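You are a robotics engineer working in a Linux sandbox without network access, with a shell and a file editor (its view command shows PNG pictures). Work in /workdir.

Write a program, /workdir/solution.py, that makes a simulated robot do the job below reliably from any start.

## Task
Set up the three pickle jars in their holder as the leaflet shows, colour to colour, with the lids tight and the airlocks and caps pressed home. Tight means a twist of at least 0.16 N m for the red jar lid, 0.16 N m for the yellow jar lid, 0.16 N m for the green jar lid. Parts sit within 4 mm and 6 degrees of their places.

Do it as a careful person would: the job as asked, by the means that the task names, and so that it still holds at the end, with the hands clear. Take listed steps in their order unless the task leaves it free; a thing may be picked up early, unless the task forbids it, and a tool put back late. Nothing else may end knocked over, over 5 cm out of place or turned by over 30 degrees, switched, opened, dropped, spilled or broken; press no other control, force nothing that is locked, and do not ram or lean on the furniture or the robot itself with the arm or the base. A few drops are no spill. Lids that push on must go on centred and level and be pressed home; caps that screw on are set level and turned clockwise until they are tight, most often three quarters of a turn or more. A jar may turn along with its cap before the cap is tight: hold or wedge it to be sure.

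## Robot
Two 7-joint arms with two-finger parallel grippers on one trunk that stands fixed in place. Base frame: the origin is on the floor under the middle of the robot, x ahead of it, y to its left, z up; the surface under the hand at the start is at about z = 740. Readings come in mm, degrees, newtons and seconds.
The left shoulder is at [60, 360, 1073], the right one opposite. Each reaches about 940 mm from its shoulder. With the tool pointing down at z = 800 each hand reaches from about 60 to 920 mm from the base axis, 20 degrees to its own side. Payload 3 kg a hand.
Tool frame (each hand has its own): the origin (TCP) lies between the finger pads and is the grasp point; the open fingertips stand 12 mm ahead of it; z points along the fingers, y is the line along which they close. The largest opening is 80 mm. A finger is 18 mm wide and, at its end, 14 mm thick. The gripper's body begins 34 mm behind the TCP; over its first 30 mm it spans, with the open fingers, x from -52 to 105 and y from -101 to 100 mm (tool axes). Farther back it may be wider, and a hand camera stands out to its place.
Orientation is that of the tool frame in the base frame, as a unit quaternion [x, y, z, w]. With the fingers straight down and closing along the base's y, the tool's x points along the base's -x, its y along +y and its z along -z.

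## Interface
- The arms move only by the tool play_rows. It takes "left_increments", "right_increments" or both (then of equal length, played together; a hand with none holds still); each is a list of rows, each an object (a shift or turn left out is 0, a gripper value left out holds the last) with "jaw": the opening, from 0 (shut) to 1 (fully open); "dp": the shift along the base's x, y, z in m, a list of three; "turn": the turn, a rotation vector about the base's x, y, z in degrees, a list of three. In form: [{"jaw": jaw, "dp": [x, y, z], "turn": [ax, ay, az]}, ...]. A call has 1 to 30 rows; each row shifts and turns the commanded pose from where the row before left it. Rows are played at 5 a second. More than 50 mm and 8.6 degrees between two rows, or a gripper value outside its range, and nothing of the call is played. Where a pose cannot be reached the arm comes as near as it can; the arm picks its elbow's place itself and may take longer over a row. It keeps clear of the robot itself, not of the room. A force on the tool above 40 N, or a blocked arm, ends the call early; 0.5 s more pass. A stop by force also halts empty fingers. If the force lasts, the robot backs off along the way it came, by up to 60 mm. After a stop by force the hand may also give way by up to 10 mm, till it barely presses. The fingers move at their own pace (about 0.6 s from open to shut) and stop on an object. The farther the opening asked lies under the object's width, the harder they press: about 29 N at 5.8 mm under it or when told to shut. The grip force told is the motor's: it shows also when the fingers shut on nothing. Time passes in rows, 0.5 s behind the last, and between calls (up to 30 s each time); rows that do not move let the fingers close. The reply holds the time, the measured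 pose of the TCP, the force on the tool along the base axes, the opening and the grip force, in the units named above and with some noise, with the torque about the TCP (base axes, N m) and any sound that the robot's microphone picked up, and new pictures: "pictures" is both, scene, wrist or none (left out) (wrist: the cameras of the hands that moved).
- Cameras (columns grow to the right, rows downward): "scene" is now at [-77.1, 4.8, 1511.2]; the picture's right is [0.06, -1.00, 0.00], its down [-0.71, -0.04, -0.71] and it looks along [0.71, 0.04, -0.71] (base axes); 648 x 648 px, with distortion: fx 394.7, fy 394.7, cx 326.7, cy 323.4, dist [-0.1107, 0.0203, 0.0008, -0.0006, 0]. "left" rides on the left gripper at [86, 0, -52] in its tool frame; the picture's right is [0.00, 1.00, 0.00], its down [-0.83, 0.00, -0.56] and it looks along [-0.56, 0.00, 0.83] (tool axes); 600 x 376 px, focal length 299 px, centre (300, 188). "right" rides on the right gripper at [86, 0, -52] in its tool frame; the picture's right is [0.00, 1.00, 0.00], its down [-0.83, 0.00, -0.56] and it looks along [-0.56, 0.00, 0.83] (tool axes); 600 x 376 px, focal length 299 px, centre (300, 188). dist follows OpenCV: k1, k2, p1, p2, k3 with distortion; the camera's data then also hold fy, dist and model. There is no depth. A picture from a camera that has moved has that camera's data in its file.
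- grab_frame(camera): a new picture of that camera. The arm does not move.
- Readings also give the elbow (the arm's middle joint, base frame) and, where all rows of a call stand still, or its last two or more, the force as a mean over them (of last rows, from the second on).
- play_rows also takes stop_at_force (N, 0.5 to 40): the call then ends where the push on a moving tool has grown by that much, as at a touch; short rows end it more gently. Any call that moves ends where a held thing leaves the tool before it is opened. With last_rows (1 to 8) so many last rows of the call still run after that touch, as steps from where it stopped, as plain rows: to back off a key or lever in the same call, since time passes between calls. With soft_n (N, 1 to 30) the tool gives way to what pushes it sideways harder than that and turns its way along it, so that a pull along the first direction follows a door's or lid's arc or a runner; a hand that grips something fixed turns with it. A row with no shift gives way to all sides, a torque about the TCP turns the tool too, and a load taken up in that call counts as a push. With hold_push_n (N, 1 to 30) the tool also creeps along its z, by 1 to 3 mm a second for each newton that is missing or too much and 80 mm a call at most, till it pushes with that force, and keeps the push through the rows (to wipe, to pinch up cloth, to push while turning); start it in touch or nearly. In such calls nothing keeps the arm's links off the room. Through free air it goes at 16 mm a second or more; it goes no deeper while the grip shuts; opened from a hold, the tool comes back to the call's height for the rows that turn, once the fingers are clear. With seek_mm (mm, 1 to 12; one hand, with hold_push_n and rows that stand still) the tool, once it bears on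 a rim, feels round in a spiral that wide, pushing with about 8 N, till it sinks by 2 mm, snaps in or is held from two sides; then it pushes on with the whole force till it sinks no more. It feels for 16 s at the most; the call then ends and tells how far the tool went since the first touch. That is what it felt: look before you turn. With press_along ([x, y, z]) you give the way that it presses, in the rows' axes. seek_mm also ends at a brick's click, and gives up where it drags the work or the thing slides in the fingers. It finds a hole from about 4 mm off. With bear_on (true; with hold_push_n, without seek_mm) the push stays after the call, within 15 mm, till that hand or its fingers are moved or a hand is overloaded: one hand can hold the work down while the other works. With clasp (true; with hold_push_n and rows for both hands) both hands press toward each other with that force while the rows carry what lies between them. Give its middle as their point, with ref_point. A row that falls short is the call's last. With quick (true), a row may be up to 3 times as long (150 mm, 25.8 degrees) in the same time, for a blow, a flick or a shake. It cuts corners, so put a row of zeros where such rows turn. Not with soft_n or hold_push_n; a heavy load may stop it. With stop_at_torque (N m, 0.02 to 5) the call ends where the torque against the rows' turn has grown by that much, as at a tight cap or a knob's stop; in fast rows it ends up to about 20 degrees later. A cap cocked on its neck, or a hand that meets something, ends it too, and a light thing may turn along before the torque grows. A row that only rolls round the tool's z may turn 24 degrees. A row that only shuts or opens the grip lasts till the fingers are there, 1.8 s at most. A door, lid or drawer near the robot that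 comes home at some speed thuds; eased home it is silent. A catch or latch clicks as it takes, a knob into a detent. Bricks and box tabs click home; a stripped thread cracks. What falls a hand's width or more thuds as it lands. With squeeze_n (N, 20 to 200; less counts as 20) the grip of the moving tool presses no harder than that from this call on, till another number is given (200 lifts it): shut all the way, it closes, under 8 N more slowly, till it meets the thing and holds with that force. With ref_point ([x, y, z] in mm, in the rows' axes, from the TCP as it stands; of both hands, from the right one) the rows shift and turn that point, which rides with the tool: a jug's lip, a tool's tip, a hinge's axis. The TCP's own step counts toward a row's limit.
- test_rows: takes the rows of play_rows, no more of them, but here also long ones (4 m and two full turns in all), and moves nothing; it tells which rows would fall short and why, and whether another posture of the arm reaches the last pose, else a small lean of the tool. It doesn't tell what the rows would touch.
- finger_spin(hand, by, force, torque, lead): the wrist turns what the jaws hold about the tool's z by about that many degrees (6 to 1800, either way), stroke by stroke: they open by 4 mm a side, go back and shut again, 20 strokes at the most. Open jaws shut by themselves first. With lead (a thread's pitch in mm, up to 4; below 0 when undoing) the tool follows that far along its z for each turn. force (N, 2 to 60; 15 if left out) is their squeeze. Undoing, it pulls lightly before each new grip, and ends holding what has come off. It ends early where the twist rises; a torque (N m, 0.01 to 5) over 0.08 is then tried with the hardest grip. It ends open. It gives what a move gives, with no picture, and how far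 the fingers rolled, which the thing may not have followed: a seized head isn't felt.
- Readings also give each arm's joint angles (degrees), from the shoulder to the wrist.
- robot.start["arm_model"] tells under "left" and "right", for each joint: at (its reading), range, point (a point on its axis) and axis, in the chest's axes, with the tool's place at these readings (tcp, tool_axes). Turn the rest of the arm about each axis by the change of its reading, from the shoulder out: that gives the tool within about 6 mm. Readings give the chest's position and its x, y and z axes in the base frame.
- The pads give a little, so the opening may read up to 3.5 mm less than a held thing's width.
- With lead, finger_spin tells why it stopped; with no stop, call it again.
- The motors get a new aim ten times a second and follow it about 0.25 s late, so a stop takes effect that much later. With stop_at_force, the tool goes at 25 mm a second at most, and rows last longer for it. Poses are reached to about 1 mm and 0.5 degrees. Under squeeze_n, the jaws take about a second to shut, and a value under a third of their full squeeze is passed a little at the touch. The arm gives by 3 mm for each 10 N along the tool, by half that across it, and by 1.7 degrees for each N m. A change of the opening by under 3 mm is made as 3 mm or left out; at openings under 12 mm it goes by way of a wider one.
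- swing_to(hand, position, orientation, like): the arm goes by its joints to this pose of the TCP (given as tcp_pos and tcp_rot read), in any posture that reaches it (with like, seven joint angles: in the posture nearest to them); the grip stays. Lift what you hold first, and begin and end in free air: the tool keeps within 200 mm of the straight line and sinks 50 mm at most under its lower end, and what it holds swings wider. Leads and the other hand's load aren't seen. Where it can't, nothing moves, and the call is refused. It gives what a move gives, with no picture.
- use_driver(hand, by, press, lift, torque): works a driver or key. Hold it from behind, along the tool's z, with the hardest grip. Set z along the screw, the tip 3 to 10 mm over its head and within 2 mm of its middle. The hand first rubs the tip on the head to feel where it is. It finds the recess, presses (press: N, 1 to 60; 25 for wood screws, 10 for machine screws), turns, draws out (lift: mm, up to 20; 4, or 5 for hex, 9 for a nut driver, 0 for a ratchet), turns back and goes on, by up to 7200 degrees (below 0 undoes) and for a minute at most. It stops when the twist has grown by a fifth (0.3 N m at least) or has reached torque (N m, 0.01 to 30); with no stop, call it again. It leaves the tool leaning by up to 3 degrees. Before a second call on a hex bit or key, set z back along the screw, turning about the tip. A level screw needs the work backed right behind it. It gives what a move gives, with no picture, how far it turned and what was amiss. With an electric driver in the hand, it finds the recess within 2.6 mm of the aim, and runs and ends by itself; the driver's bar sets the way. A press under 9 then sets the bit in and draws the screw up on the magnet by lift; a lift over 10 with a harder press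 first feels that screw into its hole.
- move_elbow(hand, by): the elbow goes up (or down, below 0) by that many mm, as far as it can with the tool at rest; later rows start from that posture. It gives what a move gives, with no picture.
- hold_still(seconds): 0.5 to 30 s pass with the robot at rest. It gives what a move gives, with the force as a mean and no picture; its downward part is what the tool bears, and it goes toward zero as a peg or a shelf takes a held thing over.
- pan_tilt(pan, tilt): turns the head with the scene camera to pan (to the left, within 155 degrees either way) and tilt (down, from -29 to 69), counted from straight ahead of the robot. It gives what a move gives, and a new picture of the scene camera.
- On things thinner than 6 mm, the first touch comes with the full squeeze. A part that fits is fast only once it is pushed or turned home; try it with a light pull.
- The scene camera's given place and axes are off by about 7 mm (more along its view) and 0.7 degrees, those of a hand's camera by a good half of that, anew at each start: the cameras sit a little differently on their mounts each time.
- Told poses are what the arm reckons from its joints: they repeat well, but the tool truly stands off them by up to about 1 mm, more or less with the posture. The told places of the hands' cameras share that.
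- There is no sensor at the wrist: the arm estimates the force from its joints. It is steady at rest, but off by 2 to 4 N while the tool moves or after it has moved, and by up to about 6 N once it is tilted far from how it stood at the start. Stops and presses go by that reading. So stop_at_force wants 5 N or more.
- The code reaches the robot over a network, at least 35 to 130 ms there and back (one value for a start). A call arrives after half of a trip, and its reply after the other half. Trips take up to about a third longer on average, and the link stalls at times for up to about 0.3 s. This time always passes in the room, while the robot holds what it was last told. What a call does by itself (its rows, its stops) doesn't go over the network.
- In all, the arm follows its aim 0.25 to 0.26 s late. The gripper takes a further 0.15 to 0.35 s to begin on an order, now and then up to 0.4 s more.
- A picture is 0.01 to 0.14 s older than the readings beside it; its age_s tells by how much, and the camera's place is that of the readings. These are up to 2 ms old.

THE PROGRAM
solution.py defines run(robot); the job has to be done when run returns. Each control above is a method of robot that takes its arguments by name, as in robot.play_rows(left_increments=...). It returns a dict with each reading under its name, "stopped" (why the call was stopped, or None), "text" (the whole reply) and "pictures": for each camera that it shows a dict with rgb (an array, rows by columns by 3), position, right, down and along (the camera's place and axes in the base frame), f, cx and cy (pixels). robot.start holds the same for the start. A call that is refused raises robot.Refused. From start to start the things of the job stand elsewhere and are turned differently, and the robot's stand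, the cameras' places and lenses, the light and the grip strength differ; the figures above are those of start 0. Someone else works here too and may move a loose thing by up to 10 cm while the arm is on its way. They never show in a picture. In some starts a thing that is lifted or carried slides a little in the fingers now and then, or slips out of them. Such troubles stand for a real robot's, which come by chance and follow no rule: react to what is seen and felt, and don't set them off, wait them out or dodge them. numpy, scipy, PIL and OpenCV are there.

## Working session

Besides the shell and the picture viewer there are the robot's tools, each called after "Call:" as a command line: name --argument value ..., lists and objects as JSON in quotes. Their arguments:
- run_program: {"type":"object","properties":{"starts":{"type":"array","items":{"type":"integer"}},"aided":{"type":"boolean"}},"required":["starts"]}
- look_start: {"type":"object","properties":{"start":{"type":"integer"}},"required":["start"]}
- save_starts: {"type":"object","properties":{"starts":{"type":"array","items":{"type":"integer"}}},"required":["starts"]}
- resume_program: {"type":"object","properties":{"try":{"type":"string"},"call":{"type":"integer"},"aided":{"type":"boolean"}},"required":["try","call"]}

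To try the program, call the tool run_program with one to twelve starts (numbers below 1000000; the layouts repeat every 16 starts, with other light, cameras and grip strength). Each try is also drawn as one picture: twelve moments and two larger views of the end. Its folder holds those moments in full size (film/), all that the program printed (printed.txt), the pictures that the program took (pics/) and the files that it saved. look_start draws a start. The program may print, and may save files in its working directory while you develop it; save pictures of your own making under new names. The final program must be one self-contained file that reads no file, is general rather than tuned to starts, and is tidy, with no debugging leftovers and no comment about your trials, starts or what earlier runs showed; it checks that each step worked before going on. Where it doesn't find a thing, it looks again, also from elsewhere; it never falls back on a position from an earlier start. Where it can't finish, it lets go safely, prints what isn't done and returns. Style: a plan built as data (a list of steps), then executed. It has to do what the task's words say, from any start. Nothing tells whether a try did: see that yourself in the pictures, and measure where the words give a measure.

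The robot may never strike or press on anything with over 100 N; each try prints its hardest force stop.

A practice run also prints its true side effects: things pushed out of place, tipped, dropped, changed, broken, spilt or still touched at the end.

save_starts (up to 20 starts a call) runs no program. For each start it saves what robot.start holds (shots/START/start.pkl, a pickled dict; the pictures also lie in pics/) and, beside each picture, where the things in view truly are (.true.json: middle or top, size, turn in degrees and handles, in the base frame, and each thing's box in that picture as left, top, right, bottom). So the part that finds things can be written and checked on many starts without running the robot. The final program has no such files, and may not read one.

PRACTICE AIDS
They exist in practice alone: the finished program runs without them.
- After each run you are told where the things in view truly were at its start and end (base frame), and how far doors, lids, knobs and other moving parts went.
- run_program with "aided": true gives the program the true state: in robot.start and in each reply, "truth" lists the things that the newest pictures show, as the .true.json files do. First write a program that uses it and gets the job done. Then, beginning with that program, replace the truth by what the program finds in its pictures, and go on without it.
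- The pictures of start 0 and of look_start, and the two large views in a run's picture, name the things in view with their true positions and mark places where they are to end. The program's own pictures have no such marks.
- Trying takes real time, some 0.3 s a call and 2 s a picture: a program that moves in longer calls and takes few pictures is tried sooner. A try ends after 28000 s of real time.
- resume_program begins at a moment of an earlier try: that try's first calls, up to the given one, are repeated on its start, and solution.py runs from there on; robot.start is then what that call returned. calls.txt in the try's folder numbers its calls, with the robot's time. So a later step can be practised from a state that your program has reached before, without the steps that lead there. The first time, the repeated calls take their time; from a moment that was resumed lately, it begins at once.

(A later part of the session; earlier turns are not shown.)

```bash
cd /workdir && cat dev/src/60_scene.py
```

```text
# ---------------------------------------------------------------- keeping track of the things

KINDS = ("jar", "weight", "lid", "airlock", "cap")
ORDER = tuple(product(KINDS, ("yellow", "red", "green")))              # the middle jar first
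OVERVIEW = ((340, 420), (610, 420), (610, 140), (340, 140))            # x, and y to the hand's side
CALIBRATION = ((0, -15, 330), (-90, 0, 330), (180, 0, 330), (180, 25, 260), (90, 0, 330), (0, 0, 290))
FROM_AFAR = ((0, -15, 340), (180, 15, 340))
FROM_NEAR = ((0, -10, 170), (180, 15, 170), (90, 0, 170))
AT_A_SEAT = ((0, 5, 150), (0, -25, 190), (50, -25, 190))
INSPECTION = ((0, -20, 260), (50, -20, 260), (-50, -20, 260))
SUPPORTS = (TABLE, TABLE + 18, TABLE + 34)                             # the table, the rack, the holder


class Scene:
    """Where the things are, and the looking that finds it out."""

    def __init__(self, robot):
        self.hands = [Hand(robot, name) for name in HANDS]
        self.holder, self.rack, self.leaflet = Thing("holder"), Thing("rack"), Thing("leaflet")
        self.parts = {key: Thing(*key) for key in ORDER}
        self.things = [self.holder, self.rack, self.leaflet, *self.parts.values()]

    def room(self):
        return Room([thing for thing in self.things if all(thing is not hand.held for hand in self.hands)])

    def hosts(self, part):
        """What a part comes to sit on, from the holder up."""
        kind = part.shape.seat.host
        if kind == "holder":
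            return [self.holder]
        host = self.parts[kind, part.colour]
        return self.hosts(host) + [host]

    def home(self, part):
        """A part's pose when it is seated."""
        host = self.hosts(part)[-1]
        if host is self.holder:
            return host.pose @ pose_of((POCKET[part.colour], 0, part.shape.seat.height))
        return (host.pose if host.placed else self.home(host)) @ pose_of(UP * part.shape.seat.height)

    def planner(self, part, without=None):
        things = [thing for thing in self.things if thing is not without]
        return Planner(self.hands, things, part, self.hosts(part), self.home(part))

    def planner_in_turn(self, part):
        """A planner for the time when all parts before this one are seated."""
        earlier = ORDER[:ORDER.index(part.key)]
        things = [replace(thing, pose=self.home(thing), placed=True) if thing.key in earlier else thing
                  for thing in self.things]
        return Planner(self.hands, things, part, self.hosts(part), self.home(part))

    def park(self, hand):
        if not hand.parked:
            hand.travel(hand.parking, self.room())
            hand.call("move_elbow", hand=hand.name, by=200)

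    def use(self, hand):
        """Get the other hand out of this one's way."""
        for other in self.hands:
            if other is not hand:
                self.park(other)

    def watcher(self, point):
        """The hand to look at a point with: an empty one, and the nearer one of two."""
        return min(self.hands, key=lambda hand: (bool(hand.held), np.linalg.norm(point - hand.arm.shoulder)))

    def picture_from(self, hand, pose):
        """A picture from a pose, in a list; the list is empty if the hand does not get there."""
        try:
            hand.travel(pose, self.room())
        except Trouble as trouble:
            print(f"look: {trouble}")
            return []
        return [hand.look(self.things)]

    def overview(self, hand, yaw=0):
        self.use(hand)
        views = []
        for x, y in OVERVIEW:
            ahead = 150 * (1 - np.cos(np.radians(yaw))) / 2
            pose = hand.arm.drawn_in(pose_of((x + ahead, y * hand.side + 30, HIGH), pointing(yaw)))
            views += self.picture_from(hand, pose)
        return views

    def viewpoint(self, hand, point, yaw, tilt, distance):
        """A free pose from which the hand's camera looks at a point (None if there is none)."""
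        rotation = pointing(heading(point - hand.arm.shoulder) + yaw, tilt)
        pose = pose_of(point - rotation @ (CAMERA + distance * CAMERA_ALONG), rotation)
        poses = np.array([hand.arm.drawn_in(shifted(pose, UP * up)) for up in range(0, 300, 20)])
        angles, missed = hand.arm.solve(poses)
        room = self.room()
        free = (room.clear(apply(poses, hand.bulk), 36) & room.clear(hand.arm.limbs(angles), LIMB_RADIUS + 30)
                & (missed < 1) & (hand.arm.leeway(angles) > 8))
        return poses[np.argmax(free)] if free.any() else None

    def look_round(self, hand, point, stances):
        """Pictures of a point from several sides, each given as (yaw, tilt, distance)."""
        self.use(hand)
        if not hand.held:
            hand.open(80)
        views = []
        for stance in stances:
            pose = self.viewpoint(hand, point, *stance)
            if pose is not None:
                views += self.picture_from(hand, pose)
        return views

    def adopt(self, things, views, anyhow=False, least=0.2):
        """Give things the poses that the pictures bear out best; tells whether all got one."""
        found = {}
        for thing in things:
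            look = thing.kind if thing.kind == "weight" else thing.key
            if look not in found:
                found[look] = candidates(thing, views, *((thing.shape.rests, SUPPORTS) if anyhow else ()))
        offers = [(weight, thing, guess) for thing in things
                  for weight, guess in found[thing.kind if thing.kind == "weight" else thing.key]]
        for thing in things:
            thing.pose = None
        for weight, thing, guess in sorted(offers, key=lambda offer: -offer[0]):
            if thing.pose is None and weight > least:
                foot = np.r_[guess.middle[:2], guess.points[:, 2].min() + 4]
                if "holder" in thing.kind or self.room().clear(foot[None], 0):
                    thing.pose = guess.pose
        return all(thing.pose is not None for thing in things)

    def survey(self):
        """Find the things, and learn how the cameras sit."""
        for hand in self.hands:
            hand.open(80)
            hand.glide(at_height(hand.pose, HIGH))
        views = []
        for yaw in (0, 180):
            for hand in self.hands:
                seen = self.overview(hand, yaw)
                hand.eye.table = np.median([np.median(log_colours(view.rgb)[:270], (0, 1)) for view in seen], 0)
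                views += seen
            self.leaflet.pose = find_leaflet(views)
            bold = [self.holder] + [part for part in self.parts.values() if part.kind in ("jar", "lid", "cap")]
            self.adopt(bold, views, least=-np.inf)
            if self.holder.pose is not None:
                break
        else:
            raise Trouble("the holder is nowhere to be seen")
        for hand in reversed(self.hands):
            views += self.look_round(hand, self.holder.middle, CALIBRATION)
        calibrate([thing for thing in bold if thing.pose is not None], views)
        self.adopt([self.holder, self.rack, *self.parts.values()], views)
        self.leaflet.pose = find_leaflet(views)
        self.find_lost()

    def find_lost(self):
        for thing in (self.holder, *self.parts.values()):
            if thing.pose is None:
                self.search(thing)

    def search(self, thing, views=()):
        """Look for a thing that is not where it was: round its last place, then all over the table."""
        thing.lose()
        trace, anyhow, seen = thing.trace, thing.shape.seat is not None, []
        if anyhow and trace is not None and self.found_in_seat(thing):
            return
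        looks = [lambda: list(views)]
        looks += [lambda: self.look_round(self.watcher(trace), trace, FROM_AFAR)] * (trace is not None)
        looks += [partial(self.overview, hand, yaw) for yaw in (0, 180, 90) for hand in self.hands]
        for look in looks:
            seen += look()
            if self.adopt([thing], seen, anyhow):
                point = thing.middle
                closer = self.look_round(self.watcher(point), point, FROM_NEAR if anyhow else FROM_AFAR)
                if self.adopt([thing], closer, anyhow):
                    return
                seen += closer
        raise Trouble(f"the {thing.name} is nowhere to be seen")

    def found_in_seat(self, part):
        """Look whether a part that was lost over its seat has ended up in it."""
        if not all(host.placed for host in self.hosts(part)[1:]):
            return False
        seated = replace(part, pose=self.home(part), placed=True)
        if np.linalg.norm((seated.middle - part.trace)[:2]) > 70:
            return False
        part.pose = seated.pose
        views = self.look_round(self.watcher(seated.middle), seated.middle, AT_A_SEAT)
        part.placed = any(self.shows_seated(part, view) for view in views)
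        if not part.placed:
            part.pose = None
        return part.placed

    def shows_seated(self, part, view):
        """Whether a picture shows a part in its seat, be it home or merely set in."""
        home = self.home(part)
        for proud in (0, part.shape.seat.proud / 2):
            found = fitted(replace(part, pose=shifted(home, UP * proud), placed=True), [view], FROM_CLOSE)
            if matches(found, view) and np.linalg.norm((found.pose - home)[:2, 3]) < 4.5:
                return True
        return False

    def recheck(self, part, view):
        """Lay a loose part on its edges in a close picture; tells False if it fails to show there."""
        found = fitted(part, [view], FROM_CLOSE, WIDE_REACHES)
        if matches(found, view):
            part.pose = at_height(found.pose, part.pose[2, 3])
        return matches(found, view) or not in_sight(part, view)

    def recheck_holder(self, hand, view):
        """The same for the holder with what is fast in it. If it is gone, it is searched for."""
        plain = [self.holder] + [part for part in self.parts.values() if part.fast and part.kind in ("jar", "lid")]
        move = best_move(plain, [view], IN_STACK, pose_of(self.holder.middle), WIDE_REACHES)
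        shares = [share for thing in plain for share in patch_shares(thing.at(move @ thing.pose), view)]
        overall, count = pooled(shares)
        if overall > 0.45 or any(share > 0.7 and number >= 25 and tint.startswith(COLOURS)
                                 for tint, number, share in shares):
            self.move_holder(move @ self.holder.pose)
        elif count >= 40:
            trouble = hand.miss("the holder did not show where it had been")
            self.search_holder()
            raise trouble

    def search_holder(self):
        """Look for the holder; jars that stand in it hide its outline, so their labels count instead."""
        filled = any(part.placed for part in self.parts.values())
        found = Thing("filled holder" if filled else "holder", pose=self.holder.pose)
        self.search(found)
        self.move_holder(found.pose)

    def move_holder(self, pose):
        move = at_height(pose, TABLE) @ inverse(self.holder.pose)
        for thing in (self.holder, *[part for part in self.parts.values() if part.placed]):
            thing.pose = move @ thing.pose
```

```bash
cd /workdir && cat dev/src/70_job.py; cat dev/h_log.py; cat dev/build.sh
```

```text
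# ---------------------------------------------------------------- handling the parts

GAP = 10.0                         # how high over its seat a part is lined up
TOUCH = 8.0                        # N
TWIST = 0.3                        # N m, for the lids
THREAD = 4.0                       # mm a turn
LEAST_TURN = 250.0                 # a lid that is tight sooner than this sits cocked
PRESSES = (29.0, 32.0, 35.0)       # N, for the airlocks and the caps
ATTEMPTS = 8


class Job:
    """The steps of the job, and how to go on when one goes wrong."""

    def __init__(self, robot):
        self.scene = Scene(robot)

    def take(self, part, move):
        """Grip a part and lift it; tells False if it does not lie as the move expects."""
        scene, hand, hold, planned = self.scene, move.hand, move.hold, part.pose
        scene.use(hand)
        hand.open(hold.opening)
        hand.travel(shifted(planned @ hold.tool, UP * HOVER), scene.room())
        for low in (False, True):
            view = hand.look(scene.things)
            there = scene.recheck(part, view) or low and tint_share(part, part.pose[None], view)[0] > 0.6
            if not there or np.any(np.greater(apart(part.pose, planned), (5, 5))):
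                if low:
                    hand.rise(HOVER)
                if not there:
                    scene.search(part, [view])
                return False
            tool = part.pose @ hold.tool
            if not low:
                hand.glide(shifted(tool, UP * 45))
            if apart(hand.pose, tool)[0] > 2.5 and hand.feel(tool, TOUCH) and hand.pose[2, 3] > tool[2, 3] + 2.5:
                self.give_up(hand, part, f"the hand met something over the {part.name}")
        widest = hold.opening - 3 if hold.skew else hold.grip.width + 3
        if not (hand.shut() and hold.grip.width - 4.5 < hand.width < widest):
            hand.open(hold.opening)
            self.give_up(hand, part, f"the fingers did not close on the {part.name} as they should")
        hand.sounds = ""
        hand.carry(part, hold)
        hand.rise(HOVER)
        return True

    def give_up(self, hand, part, why):
        hand.rise(HOVER)
        part.lose()
        raise hand.miss(why)

    def regard(self, hand):
        """See how the part sits in the fingers; returns the picture, and whether that bears out the grip."""
        part, view = hand.held, hand.look(self.scene.things)
        found = in_fingers(part, view)
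        slight = np.all(np.less(apart(found.pose, part.pose), (4, 4)))
        if matches(found, view, 0.42 if slight else 0.6):
            part.pose = found.pose
            hand.carry(part, hand.hold)
            return view, True
        return view, part.kind == "weight" or not in_sight(part, view)

    def let_go(self, hand, opening):
        hand.open(opening)
        hand.rise(HOVER)
        return hand.look(self.scene.things)

    def set_down(self, hand, spot):
        """Put the part in the hand down on the table, and see where it comes to rest."""
        scene, part = self.scene, hand.held
        tool = spot @ hand.hold.tool
        hand.travel(shifted(tool, UP * 30), scene.room())
        self.regard(hand)
        if np.isfinite(scene.planner(part).table(hand, [hand.hold], shifted(spot, UP * 4))[0][0, 0]):
            tool = spot @ hand.hold.tool
            hand.travel(shifted(tool, UP * 30), scene.room())
        hand.feel(shifted(tool, -UP * 6), TOUCH)
        part.pose = spot
        view = self.let_go(hand, hand.hold.opening)
        if not scene.recheck(part, view):
            scene.search(part, [view])

    def line_up(self, hand):
        """Bring the part in the hand right over its seat; returns the tool's pose that seats it."""
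        scene, part, side = self.scene, hand.held, None
        for _ in range(6):
            side = side or scene.planner(part).side(hand, hand.hold)
            if np.isinf(side.cost):
                raise Trouble(f"the {part.name} cannot be seated as it is held")
            aim = scene.home(part) @ side.spot @ hand.hold.tool
            hand.travel(shifted(aim, UP * (part.shape.seat.depth + GAP)), scene.room())
            view, borne_out = self.regard(hand)
            if not borne_out:
                raise hand.miss(f"the {part.name} does not show in the fingers as it should")
            scene.recheck_holder(hand, view)
            host = scene.hosts(part)[-1]
            if host.kind in ("jar", "lid"):
                host.pose = at_height(fitted(host, [view], SEATED, (3, 2, 2)).pose, host.pose[2, 3])
            tool = scene.home(part) @ side.spot @ hand.hold.tool
            if np.all(np.less(apart(tool, aim), (2.5, 2.5))):
                return tool
            if np.any(np.greater(apart(tool, aim), (8, 8))):
                side = None
        raise hand.miss(f"the {part.name} could not be lined up with its seat")

    def lower(self, hand, tool):
        """Lower the part in the hand into its seat; tells whether it went in."""
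        part = hand.held
        seat = part.shape.seat
        hand.glide(shifted(tool, UP * (seat.depth + 3)))
        if part.kind == "weight":
            tips = apply(tool, finger_points(hand.width))[:, 2].min()
            tool = shifted(tool, UP * (self.scene.hosts(part)[-1].points[:, 2].max() + 1 - tips))
            hand.feel(tool, TOUCH, 3)
        else:
            hand.feel(shifted(tool, -UP * 3), TOUCH, 3)
        if hand.pose[2, 3] > tool[2, 3] + seat.proud:
            hand.play([{}] * 2, hold_push_n=TOUCH, seek_mm=4, press_along=[0, 0, -1])
        return hand.pose[2, 3] <= tool[2, 3] + seat.proud

    def seat(self, hand):
        """Put the part in the hand into its seat, pressing it home if it snaps in."""
        scene, part = self.scene, hand.held
        for _ in range(3):
            tool = self.line_up(hand)
            if self.lower(hand, tool):
                break
            hand.rise(tool[2, 3] + part.shape.seat.depth + GAP - hand.pose[2, 3])
        else:
            raise hand.miss(f"the {part.name} does not go into its seat")
        if part.kind in ("airlock", "cap") and "snap" not in hand.sounds:
            if not hand.push(PRESSES[0]) and "snap" not in hand.sounds:
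                hand.rise(HOVER + 30)
                scene.search_holder()
                raise Trouble(f"nothing bore the push on the {part.name}")
        part.pose, part.placed, part.fast = tool @ hand.grasp, True, "snap" in hand.sounds
        view = self.let_go(hand, hand.hold.opening)
        if not part.fast and not scene.shows_seated(part, view):
            scene.search(part)

    def relay(self, part, move):
        if self.take(part, move):
            self.set_down(move.hand, move.spot)

    def bring(self, part):
        """Get a part into its seat, by way of the table where that takes another grip."""
        for _ in range(8):
            if part.placed:
                return
            move = self.scene.planner(part).choose()
            if np.isinf(move.cost):
                raise Trouble(f"no way was found to bring the {part.name} to its seat")
            if move.spot is not None:
                self.relay(part, move)
            elif self.take(part, move):
                self.seat(move.hand)
        raise Trouble(f"the {part.name} did not reach its seat")

    def come_over(self, part, height, opening):
        """Bring a hand over a seated part; returns it and its pose with the TCP so high over the part's foot."""
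        scene = self.scene
        hold = Hold(part.shape.grips[0], pose_of(UP * height, pointing()), opening, 0)
        move = cheapest(scene.planner(part).side(hand, hold) for hand in scene.hands)
        if np.isinf(move.cost):
            raise Trouble(f"no hand gets over the {part.name}")
        scene.use(move.hand)
        move.hand.open(opening)
        move.hand.travel(shifted(scene.home(part) @ move.spot @ hold.tool, UP * 30), scene.room())
        scene.recheck_holder(move.hand, move.hand.look(scene.things))
        return move.hand, replace(hold, tool=move.spot @ hold.tool)

    def tighten(self, lid):
        """Turn a lid till it is tight; one that jams high on the neck is taken off and set on anew."""
        scene = self.scene
        hand, hold = self.come_over(lid, 18.5, 76)
        hand.feel(scene.home(lid) @ hold.tool, TOUCH)
        rolled, stopped = 0.0, None
        while not stopped and rolled < 1000:
            stopped = hand.call("finger_spin", hand=hand.name, by=540, force=25, torque=TWIST, lead=THREAD)
            rolled += max(hand.readings["fingers rolled"], 90)
        view = self.let_go(hand, hold.opening)
        height = fitted(lid.at(scene.home(lid)), [view], UP_THE_NECK).pose[2, 3] - scene.home(lid)[2, 3]
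        if not scene.shows_seated(lid, view):
            scene.search(lid)
        elif "torque" in (stopped or "") and (rolled > LEAST_TURN or height < 2):
            lid.fast = True
        else:
            self.unscrew(hand, hold, lid, rolled)

    def unscrew(self, hand, hold, lid, rolled):
        """Undo a lid and seat it again."""
        tool = self.scene.home(lid) @ hold.tool
        hand.travel(shifted(tool, UP * 30), self.scene.room())
        hand.feel(tool, TOUCH)
        hand.call("finger_spin", hand=hand.name, by=-rolled - 90, force=25, torque=2 * TWIST, lead=-THREAD)
        hand.shut()
        lid.pose, lid.placed = hand.pose @ inverse(pose_of(UP * 13.5, pointing())), False
        hand.carry(lid, hold)
        if hand.feel(shifted(hand.pose, UP * 20), TOUCH, 2):
            lid.placed = True
            self.let_go(hand, hold.opening)
            raise Trouble(f"the {lid.name} does not come off")
        self.seat(hand)

    def press_home(self, part):
        """Press on a part's top with the fingertips till it snaps in, or bears the hardest push at home."""
        hand, hold = self.come_over(part, part.shape.height + 12, 12)
        tool, hand.sounds = self.scene.home(part) @ hold.tool, ""
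        hand.feel(shifted(tool, -UP * 3), TOUCH, 3)
        for force in PRESSES[1:]:
            if "snap" not in hand.sounds:
                hand.push(force)
        home = "snap" in hand.sounds or abs(hand.pose[2, 3] - tool[2, 3]) < 2.5
        hand.rise(HOVER)
        if home:
            part.fast = True
        else:
            self.scene.search(part)

    # The steps of the plan.

    def survey(self):
        self.scene.survey()

    def make_room(self):
        """Fetch forward the parts that will be hard to get at once the holder is filled."""
        scene = self.scene
        hemmed = [part for part in scene.parts.values() if scene.planner_in_turn(part).difficulty > 2 * EASY]
        for _ in range(3 * len(hemmed)):
            gains = [(scene.planner(part).difficulty, scene.planner_in_turn(part).difficulty, part) for part in hemmed]
            gains = [(now, part) for now, later, part in gains if later > max(now + 1, 2 * EASY)]
            if not gains:
                break
            part = min(gains, key=lambda gain: gain[0])[1]
            move = scene.planner(part).detour(scene.planner_in_turn(part))
            if np.isinf(move.cost):
                hemmed.remove(part)
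            else:
                self.relay(part, move)

    def set_in(self, part):
        self.bring(part)
        part.fast = True

    def screw_on(self, lid):
        self.bring(lid)
        if not lid.fast:
            self.tighten(lid)

    def push_on(self, part):
        self.bring(part)
        if not part.fast:
            self.press_home(part)

    def inspect(self):
        """Look at the finished jars; a cap that does not show in its seat is searched for."""
        scene = self.scene
        point = scene.holder.middle + UP * 150
        views = scene.look_round(scene.watcher(point), point, INSPECTION)
        for colour in COLOURS:
            cap = scene.parts["cap", colour]
            if not any(scene.shows_seated(cap, view) for view in views):
                scene.search(cap)

    # Going on after a trouble.

    def empty_hands(self):
        """Put down what the hands hold; what is already in its seat is left there."""
        for hand in self.scene.hands:
            part = hand.held
            if part is None:
                continue
            off = (part.pose - self.scene.home(part))[:3, 3]
            if np.linalg.norm(off[:2]) < 6 and off[2] < part.shape.seat.proud + 1:
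                part.lose()
                self.let_go(hand, hand.hold.opening)
                continue
            move = self.scene.planner(part).put_away(hand, hand.hold)
            if np.isinf(move.cost):
                raise Trouble(f"there is no place to put the {part.name} down")
            self.set_down(hand, move.spot)

    def attempt(self, words, *actions):
        """Do some actions; tells whether they went through without a trouble."""
        try:
            for action in actions:
                action()
        except Trouble as trouble:
            print(f"{words}: {trouble}")
            return False
        return True

    def withdraw(self):
        """Let go of everything and take the hands clear."""
        for _ in range(3):
            self.attempt("let go", self.empty_hands)
            if all([self.attempt("withdraw", partial(self.scene.park, hand)) for hand in self.scene.hands]):
                return


# ---------------------------------------------------------------- the plan

@dataclass(frozen=True)
class Step:
    words: str
    action: Callable
    parts: tuple = ()


STAGES = {
    "jar": ("stand the {} jar in its pocket", Job.set_in),
    "weight": ("put a weight into the {} jar", Job.set_in),
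    "lid": ("screw the {} lid on tight", Job.screw_on),
    "airlock": ("press the {} airlock into its lid", Job.push_on),
    "cap": ("press the {} cap onto its airlock", Job.push_on),
}

PLAN = [Step("find the things", Job.survey),
        Step("fetch forward what the jars would hem in", Job.make_room),
        *[Step(STAGES[kind][0].format(colour), STAGES[kind][1], ((kind, colour),)) for kind, colour in ORDER],
        Step("look the jars over", Job.inspect)]


def run(robot):
    job, tries, finished = Job(robot), Counter(), set()
    scene = job.scene

    def undone():
        return [step for step in PLAN
                if step not in finished or not all(scene.parts[key].fast for key in step.parts)]

    while undone() and tries[undone()[0]] < ATTEMPTS:
        step = undone()[0]
        tries[step] += 1
        mend = [job.empty_hands, scene.find_lost] if finished else []
        if job.attempt(step.words, *mend, partial(step.action, job, *[scene.parts[key] for key in step.parts])):
            finished.add(step)
    job.withdraw()
    print("Not done: " + "; ".join(step.words for step in undone()) if undone() else "All three jars are set up.")


# ======== development logging (not part of the final program)
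import pickle,time,traceback
LOG=[]; STATE={'t':0,'n':0}; TRACE=[]
def say(*a): TRACE.append(' '.join(['%6.1f #%d'%(STATE['t'],STATE['n']),*map(str,a)]))
_print=print
def print(*a):
    say('!!',*a); _print(str(a[0])[:160] if len(a)==1 and 'Traceback' not in str(a[0]) else ' '.join(map(str,a)))
    if 'nowhere' in str(a[0]) or 'passed its limit' in str(a[0]):
        STATE['bad']=STATE.get('bad',0)+1
        if STATE['bad']>=2: STATE['most']=0
def f3(v): return '(%s)'%','.join('%.1f'%x for x in v)
def err(t,view):
    if t.pose is None: return 'none'
    c=[x for x in getattr(view,'truth',None) or [] if x['name'].split()[-1]==t.kind and (t.kind in('weight','holder') or x['name'].startswith(t.colour))]
    s='%s ag %.2f/%d'%(t.name,*agreement(t,view))
    if not c: return s+' at '+f3(t.middle)
    x=min(c,key=lambda x:np.linalg.norm(t.middle-x['centre']))
    return s+' err %s lean %.1f/%s'%(f3(t.middle-x['centre']),lean(t.pose),x.get('tilt'))
def wrap(cls,name,after=None,before=None):
    old=getattr(cls,name)
    def new(self,*a,**k):
        if before: before(self,*a,**k)
        r=old(self,*a,**k)
        if after: after(self,r,*a,**k)
        return r
    setattr(cls,name,new)
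class Enough(BaseException): pass
class Spy:
    def __init__(s,robot): s.r=robot; s.start={**STATE.get('start',{}),**robot.start}; s.Refused=robot.Refused
    def __getattr__(s,n):
        def f(**k):
            if STATE['n']>STATE.get('most',1300): raise Enough()
            STATE['n']+=1; r=getattr(s.r,n)(**k); STATE['t']=r.get('t',STATE['t']); STATE['truth']=r.get('truth')
            h=[l for l in r['text'].splitlines() if l.startswith('heard')]
            if h: say('   ',h)
            if n=='move_elbow': say('    elbow',k['hand'],r[k['hand']+'_elbow'])
            if n=='finger_spin' or 'seek_mm' in k: say('   ',n,[l for l in r['text'].splitlines() if not l.startswith(('left_','right_','chest','head ','t:','truth','left joints','right joints'))][:5],r[k.get('hand') and k['hand']+'_tcp_pos' or [x for x in k if 'incr' in x][0].split('_')[0]+'_tcp_pos'])
            elif r.get('stopped') and 'as was asked' not in r['stopped']: say('    STOP',n,r['stopped'][:150])
            return r
        return f
def _look(h,v,*a):
    v.truth=STATE.get('truth'); v.tag=[f.name for f in traceback.extract_stack()[-6:-2]]
    LOG.append(dict(n=STATE['n'],rgb=v.rgb,told=v.told,tool=v.tool,opening=v.opening,focal=v.focal,centre=v.centre,hand=h.name,truth=v.truth,tag=v.tag,held=h.held and h.held.key,things={t.key:(t.pose,t.placed) for t in v.things}))
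wrap(Hand,'look',_look)
wrap(Hand,'vault',before=lambda h,*a:say('   VAULT',h.name))
wrap(Hand,'feel',lambda h,r,p,f,*a:say('    feel',f,'touch' if r else 'free',f3((h.pose-p)[:3,3]),'z %.1f'%h.pose[2,3]))
wrap(Hand,'shut',lambda h,r:say('    shut',h.width,h.readings[h.name+'_gripper_force']))
wrap(Scene,'recheck',lambda S,r,p,v:say('   recheck',r,err(p,v)))
wrap(Scene,'recheck_holder',lambda S,r,h,v:say('   holder',err(S.holder,v)))
wrap(Scene,'search',lambda S,r,t,*a:say('   found',t.name,f3(t.middle),'lean %.0f'%lean(t.pose),'placed'*t.placed),lambda S,t,*a:say('   SEARCH',t.name))
wrap(Job,'take',before=lambda J,p,m:say('  take',p.name,f3(p.middle),m.hand.name,'slant %.0f skew %d cost %.1f'%(m.hold.slant,m.hold.skew,m.cost),'' if m.spot is None else 'to %s lean %.0f'%(f3(m.spot[:3,3]),lean(m.spot))))
_if=in_fingers
def in_fingers(t,v):
    r=_if(t,v); a,b=inverse(v.tool)@t.pose,inverse(v.tool)@r.pose; STATE['v']=v
    say('   grasp',err(r,v),'change',f3(apply(b,t.shape.middle)-apply(a,t.shape.middle)),f3(rotation_vector(b[:3,:3]@a[:3,:3].T))); return r
wrap(Job,'line_up',lambda J,r,h:say('   lined',err(J.scene.hosts(h.held)[-1],STATE['v']),'off',f3((r-h.pose)[:2,3]),'z %.1f'%r[2,3]))
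wrap(Job,'let_go',lambda J,v,h,o:STATE.update(v=v))
wrap(Job,'seat',lambda J,r,h:say('   seated',err(STATE['p'],STATE['v']),'fast',STATE['p'].fast),lambda J,h:STATE.update(p=h.held))
wrap(Scene,'shows_seated',lambda S,r,p,v:say('   shows',r,err(fitted(p.at(S.home(p)),[v],(1,1,5,.01,.01,.01)),v)))
wrap(Job,'attempt',before=lambda J,w,*a:say('STEP',w))
wrap(Job,'__init__',lambda J,r,robot:STATE.update(job=J))
_run=run
def run(robot):
    t=time.process_time()
    try: _run(Spy(robot))
    except BaseException: print(traceback.format_exc()[-700:])
    J=STATE['job']
    pickle.dump(dict(views=LOG,eyes={h.name:(h.eye.mount,h.eye.table) for h in J.scene.hands}),open('log.pkl','wb'))
    print('cpu %.0f'%(time.process_time()-t),'views',len(LOG),'calls',STATE['n'],'t',STATE['t'])
    open('trace.txt','w').write('\n'.join(TRACE)+'\n')
#!/bin/sh
cd /workdir; cat dev/src/*.py > solution.py; cp solution.py dev/sol.py
[ -n "$1" ] && for f in "$@"; do cat dev/$f.py >> solution.py; done
python3 -m py_compile solution.py
```

```bash
cd /workdir && cat dev/ev22.py dev/lg.py dev/ed.py; cat /tmp/t5.py; sed -n 1,40p dev/ev20.py; cat dev/h_flip.py
```

```text
# hollow measure on caps and lids lying flat
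from ev20 import *
def hollow(t,v):
    s=t.shape; axis=t.pose[:3,2]; to=v.camera[:3,3]-t.middle; to/=np.linalg.norm(to)
    side=np.sign(axis@to); face=apply(t.pose,UP*s.disc*(side>0)); n=axis*side
    away=-(to-n*(n@to)); away/=np.linalg.norm(away)+1e-9; across=np.cross(n,away)
    a=np.radians(np.arange(-60,61,10))[:,None]; d=np.cos(a)*away+np.sin(a)*across
    r=s.girth+np.arange(-7,0.1,.5)
    P=face+d[:,None]*r[:,None]
    px=v.project(P).astype(np.float32); L=cv2.remap(np.log(v.rgb.astype(np.float32).max(2)+6),px,None,cv2.INTER_LINEAR)
    prof=np.median(L,0)
    return prof[9:13].max()-prof[2:9].min(),v.shows(P).mean(),abs(axis@to),v.local(face)[2],prof-prof[10]
if __name__=='__main__':
    R={}
    for r in runs(sys.argv[1:] or ['021','018']):
        name=os.path.basename(r)
        for v in load(name):
            if v.held: continue
            for t in v.things:
                if t.kind in('cap','lid') and t.pose is not None and not t.placed and v.shows(t.middle) and v.local(t.middle)[2]<230:
                    x=truth_of(t,v); tilt=x['tilt'] if x else round(lean(t.pose))
                    if x and np.linalg.norm(t.middle-x['centre'])>4 or abs(abs(tilt-90)-abs(lean(t.pose)-90))>5: continue
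                    if tilt==180 and lean(t.pose)<10: t=t.at(t.shape.resting(t.middle[:2],turned(0,180)))
                    f=fitted(t,[v],FROM_CLOSE)
                    if not matches(f,v,.5): continue
                    h,sh,c,dist,prof=hollow(f,v)
                    if sh<.9 or c<.45: continue
                    inside=(t.pose[:3,2]@(v.camera[:3,3]-t.middle))<0
                    R.setdefault((t.kind,t.colour,bool(inside),tilt==90),[]).append((h,name,v.n))
    for k in sorted(R):
        H=np.array([r[0] for r in R[k]]); print(k,len(H),np.percentile(H,[0,5,50,95,100]).round(2),(min if k[2] else max)(R[k])[1:])
# load the views of a logged try
from sol import *
import pickle,glob,sys
from ev3 import crop,sheet
def load(run):
    f=glob.glob(f'/workdir/runs/{run}*/log.pkl')[0]; D=pickle.load(open(f,'rb')); eyes={}
    for h,(m,t) in D['eyes'].items(): eyes[h]=Eye(); eyes[h].mount=m; eyes[h].table=t
    V=[]
    for d in D['views']:
        M=d['told']; T=[Thing(k,c,p,pl) for (k,c),(p,pl) in d['things'].items()]
        v=View(dict(rgb=d['rgb'],right=M[:3,0],down=M[:3,1],along=M[:3,2],position=M[:3,3],f=d['focal'],cx=d['centre'][0],cy=d['centre'][1]),eyes[d['hand']],d['tool'],d['opening'],T)
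        v.n=d['n']; v.truth=d['truth']; v.tag=d['tag']; v.held=d['held']; v.T={t.key:t for t in T}; v.hand=d['hand']; V.append(v)
    return V
def show(v,things=(),k=1.0):
    im=v.rgb.copy()
    for t in things:
        if t.pose is None: continue
        P,_,e=edge_errors(t,v,2)
        for p,x in zip(v.project(P),e): cv2.circle(im,tuple(int(round(z)) for z in p),1,(0,0,255) if abs(x)<1.2 else (255,0,255),-1)
    im=cv2.resize(im[::-1,::-1],None,fx=k,fy=k,interpolation=cv2.INTER_AREA); cv2.putText(im,'#%d %s'%(v.n,v.tag[-1]),(4,14),0,.5,(255,255,255),1); return im
if __name__=='__main__':
    V=load(sys.argv[1]); ns=[int(x) for x in sys.argv[2:]]
    sheet([show(v,[v.T[v.held]] if v.held else []) for v in V if v.n in ns],min(3,len(ns)))
def sub(p,*pairs):
    p='/workdir/dev/src/'+p if '/' not in p else p; s=open(p).read()
    for a,b in pairs:
        assert s.count(a)==1,(p,a,s.count(a)); s=s.replace(a,b)
    open(p,'w').write(s)
def swap(p,start,end,new):
    p='/workdir/dev/src/'+p if '/' not in p else p; s=open(p).read()
    assert s.count(start)==1,(start,s.count(start)); a=s.index(start); b=s.index(end,a+1) if end else len(s)
    open(p,'w').write(s[:a]+new+s[b:])
import sys; sys.path.insert(0,'/workdir/dev')
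from ev20 import *
def cut(v,P,r=34,size=220):
    c=v.project(P); k=v.focal*r/v.local(P)[2]
    M=np.array([[-size/2/k,0,size/2+c[0]*size/2/k],[0,-size/2/k,size/2+c[1]*size/2/k]])
    im=cv2.warpAffine(v.rgb,M,(size,size),flags=cv2.INTER_CUBIC); cv2.putText(im,'#%d'%v.n,(2,12),0,.45,(255,255,255),1); return im
if __name__=='__main__':
  ims=[]
  for name,key,a,b in (('021_start102',('cap','yellow'),255,276),('021_start102',('cap','green'),346,364),('021_start105',('cap','yellow'),258,279),('021_start105',('cap','green'),337,355),
     ('021_start102',('lid','red'),458,478),('021_start102',('lid','yellow'),560,581),('021_start102',('lid','green'),660,680),('021_start108',('lid','green'),500,522),('021_start105',('lid','red'),675,693),('021_start108',('weight','red'),605,628)):
    V=[v for v in load(name) if a<=v.n<=b][-4:]
    ims+=[cut(v,V[-1].T[key].middle,28 if key[0]=='cap' else 42) for v in V]+[np.zeros((220,220,3),np.uint8)]*(4-len(V))
  sheet(ims,8)
# in_fingers and holder verdicts over all logged line_up views
import sys; sys.path.insert(0,'/workdir/dev')
from lg import *
import os
def truth_of(t,v):
    c=[x for x in v.truth or [] if x['name'].split()[-1]==t.kind and (t.kind in('weight','holder') or x['name'].startswith(t.colour))]
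    return min(c,key=lambda x:np.linalg.norm(t.middle-x['centre'])) if c else None
def runs(pats=None):
    return [r for p in (pats or ['01[5-9]','0[2-9]']) for r in sorted(glob.glob(f'/workdir/runs/{p}*')) if os.path.exists(r+'/log.pkl')]
if __name__=='__main__':
    rows=[]; ims=[]
    for r in runs(sys.argv[1:]):
        name=os.path.basename(r)
        for v in load(name):
            if v.tag[-1] not in('line_up','set_down') or not v.held: continue
            t=v.T[v.held]; x=truth_of(t,v)
            if x is None: continue
            f=in_fingers(t,v); a,n=agreement(f,v); e=f.middle-x['centre']; e0=t.middle-x['centre']
            rows.append((t.kind,np.linalg.norm(e),abs(lean(f.pose)-x['tilt']),a,np.linalg.norm(e0),abs(lean(t.pose)-x['tilt'])))
            if np.linalg.norm(e)>3 or abs(lean(f.pose)-x['tilt'])>2.5 or a<.65:
                print(name,v.n,t.name,'ag %.2f/%d'%(a,n),'err',e.round(1),'lean %.1f/%d'%(lean(f.pose),x['tilt']),'prior',e0.round(1),'%.1f'%lean(t.pose),'slant %.0f'%(180-lean(inverse(t.pose)@v.tool)))
                ims.append(show(v,[f],.66))
    for k in KINDS:
        R=np.array([r[1:] for r in rows if r[0]==k]); print(k,len(R),'med',np.median(R,0).round(2),'p90',np.percentile(R,90,axis=0).round(2),'max',R.max(0).round(1))
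    if ims: sheet(ims[:20],5)

def _turn(J,part,to):
    S=J.scene
    for _ in range(3):
        P=S.planner(part); move=Move(np.inf)
        for xy in P.spots():
            move=cheapest(P.relay(part.shape.resting(xy,turned(yaw,to))) for yaw in (range(0,360,45) if to%180 else (0,)))
            if np.isfinite(move.cost): break
        if np.isinf(move.cost): raise Trouble('no relay')
        if J.take(part,move): J.set_down(move.hand,move.spot); return
def _shots(J,part):
    S=J.scene; V=S.look_round(S.watcher(part.middle),part.middle,FROM_AFAR[:1]+FROM_NEAR); say('   SHOT',err(part,V[-1]))
def _flip(J):
    S=J.scene
    for key in [('cap',c) for c in COLOURS]+[('lid',c) for c in COLOURS]+[('weight','red')]:
        p=S.parts[key]
        J.attempt('flip '+p.name,J.empty_hands,S.find_lost,partial(_shots,J,p),partial(_turn,J,p,90),partial(_shots,J,p),partial(_turn,J,p,180 if p.kind!='weight' else 135),partial(_shots,J,p))
PLAN[1:]=[Step('flip',_flip)]
```

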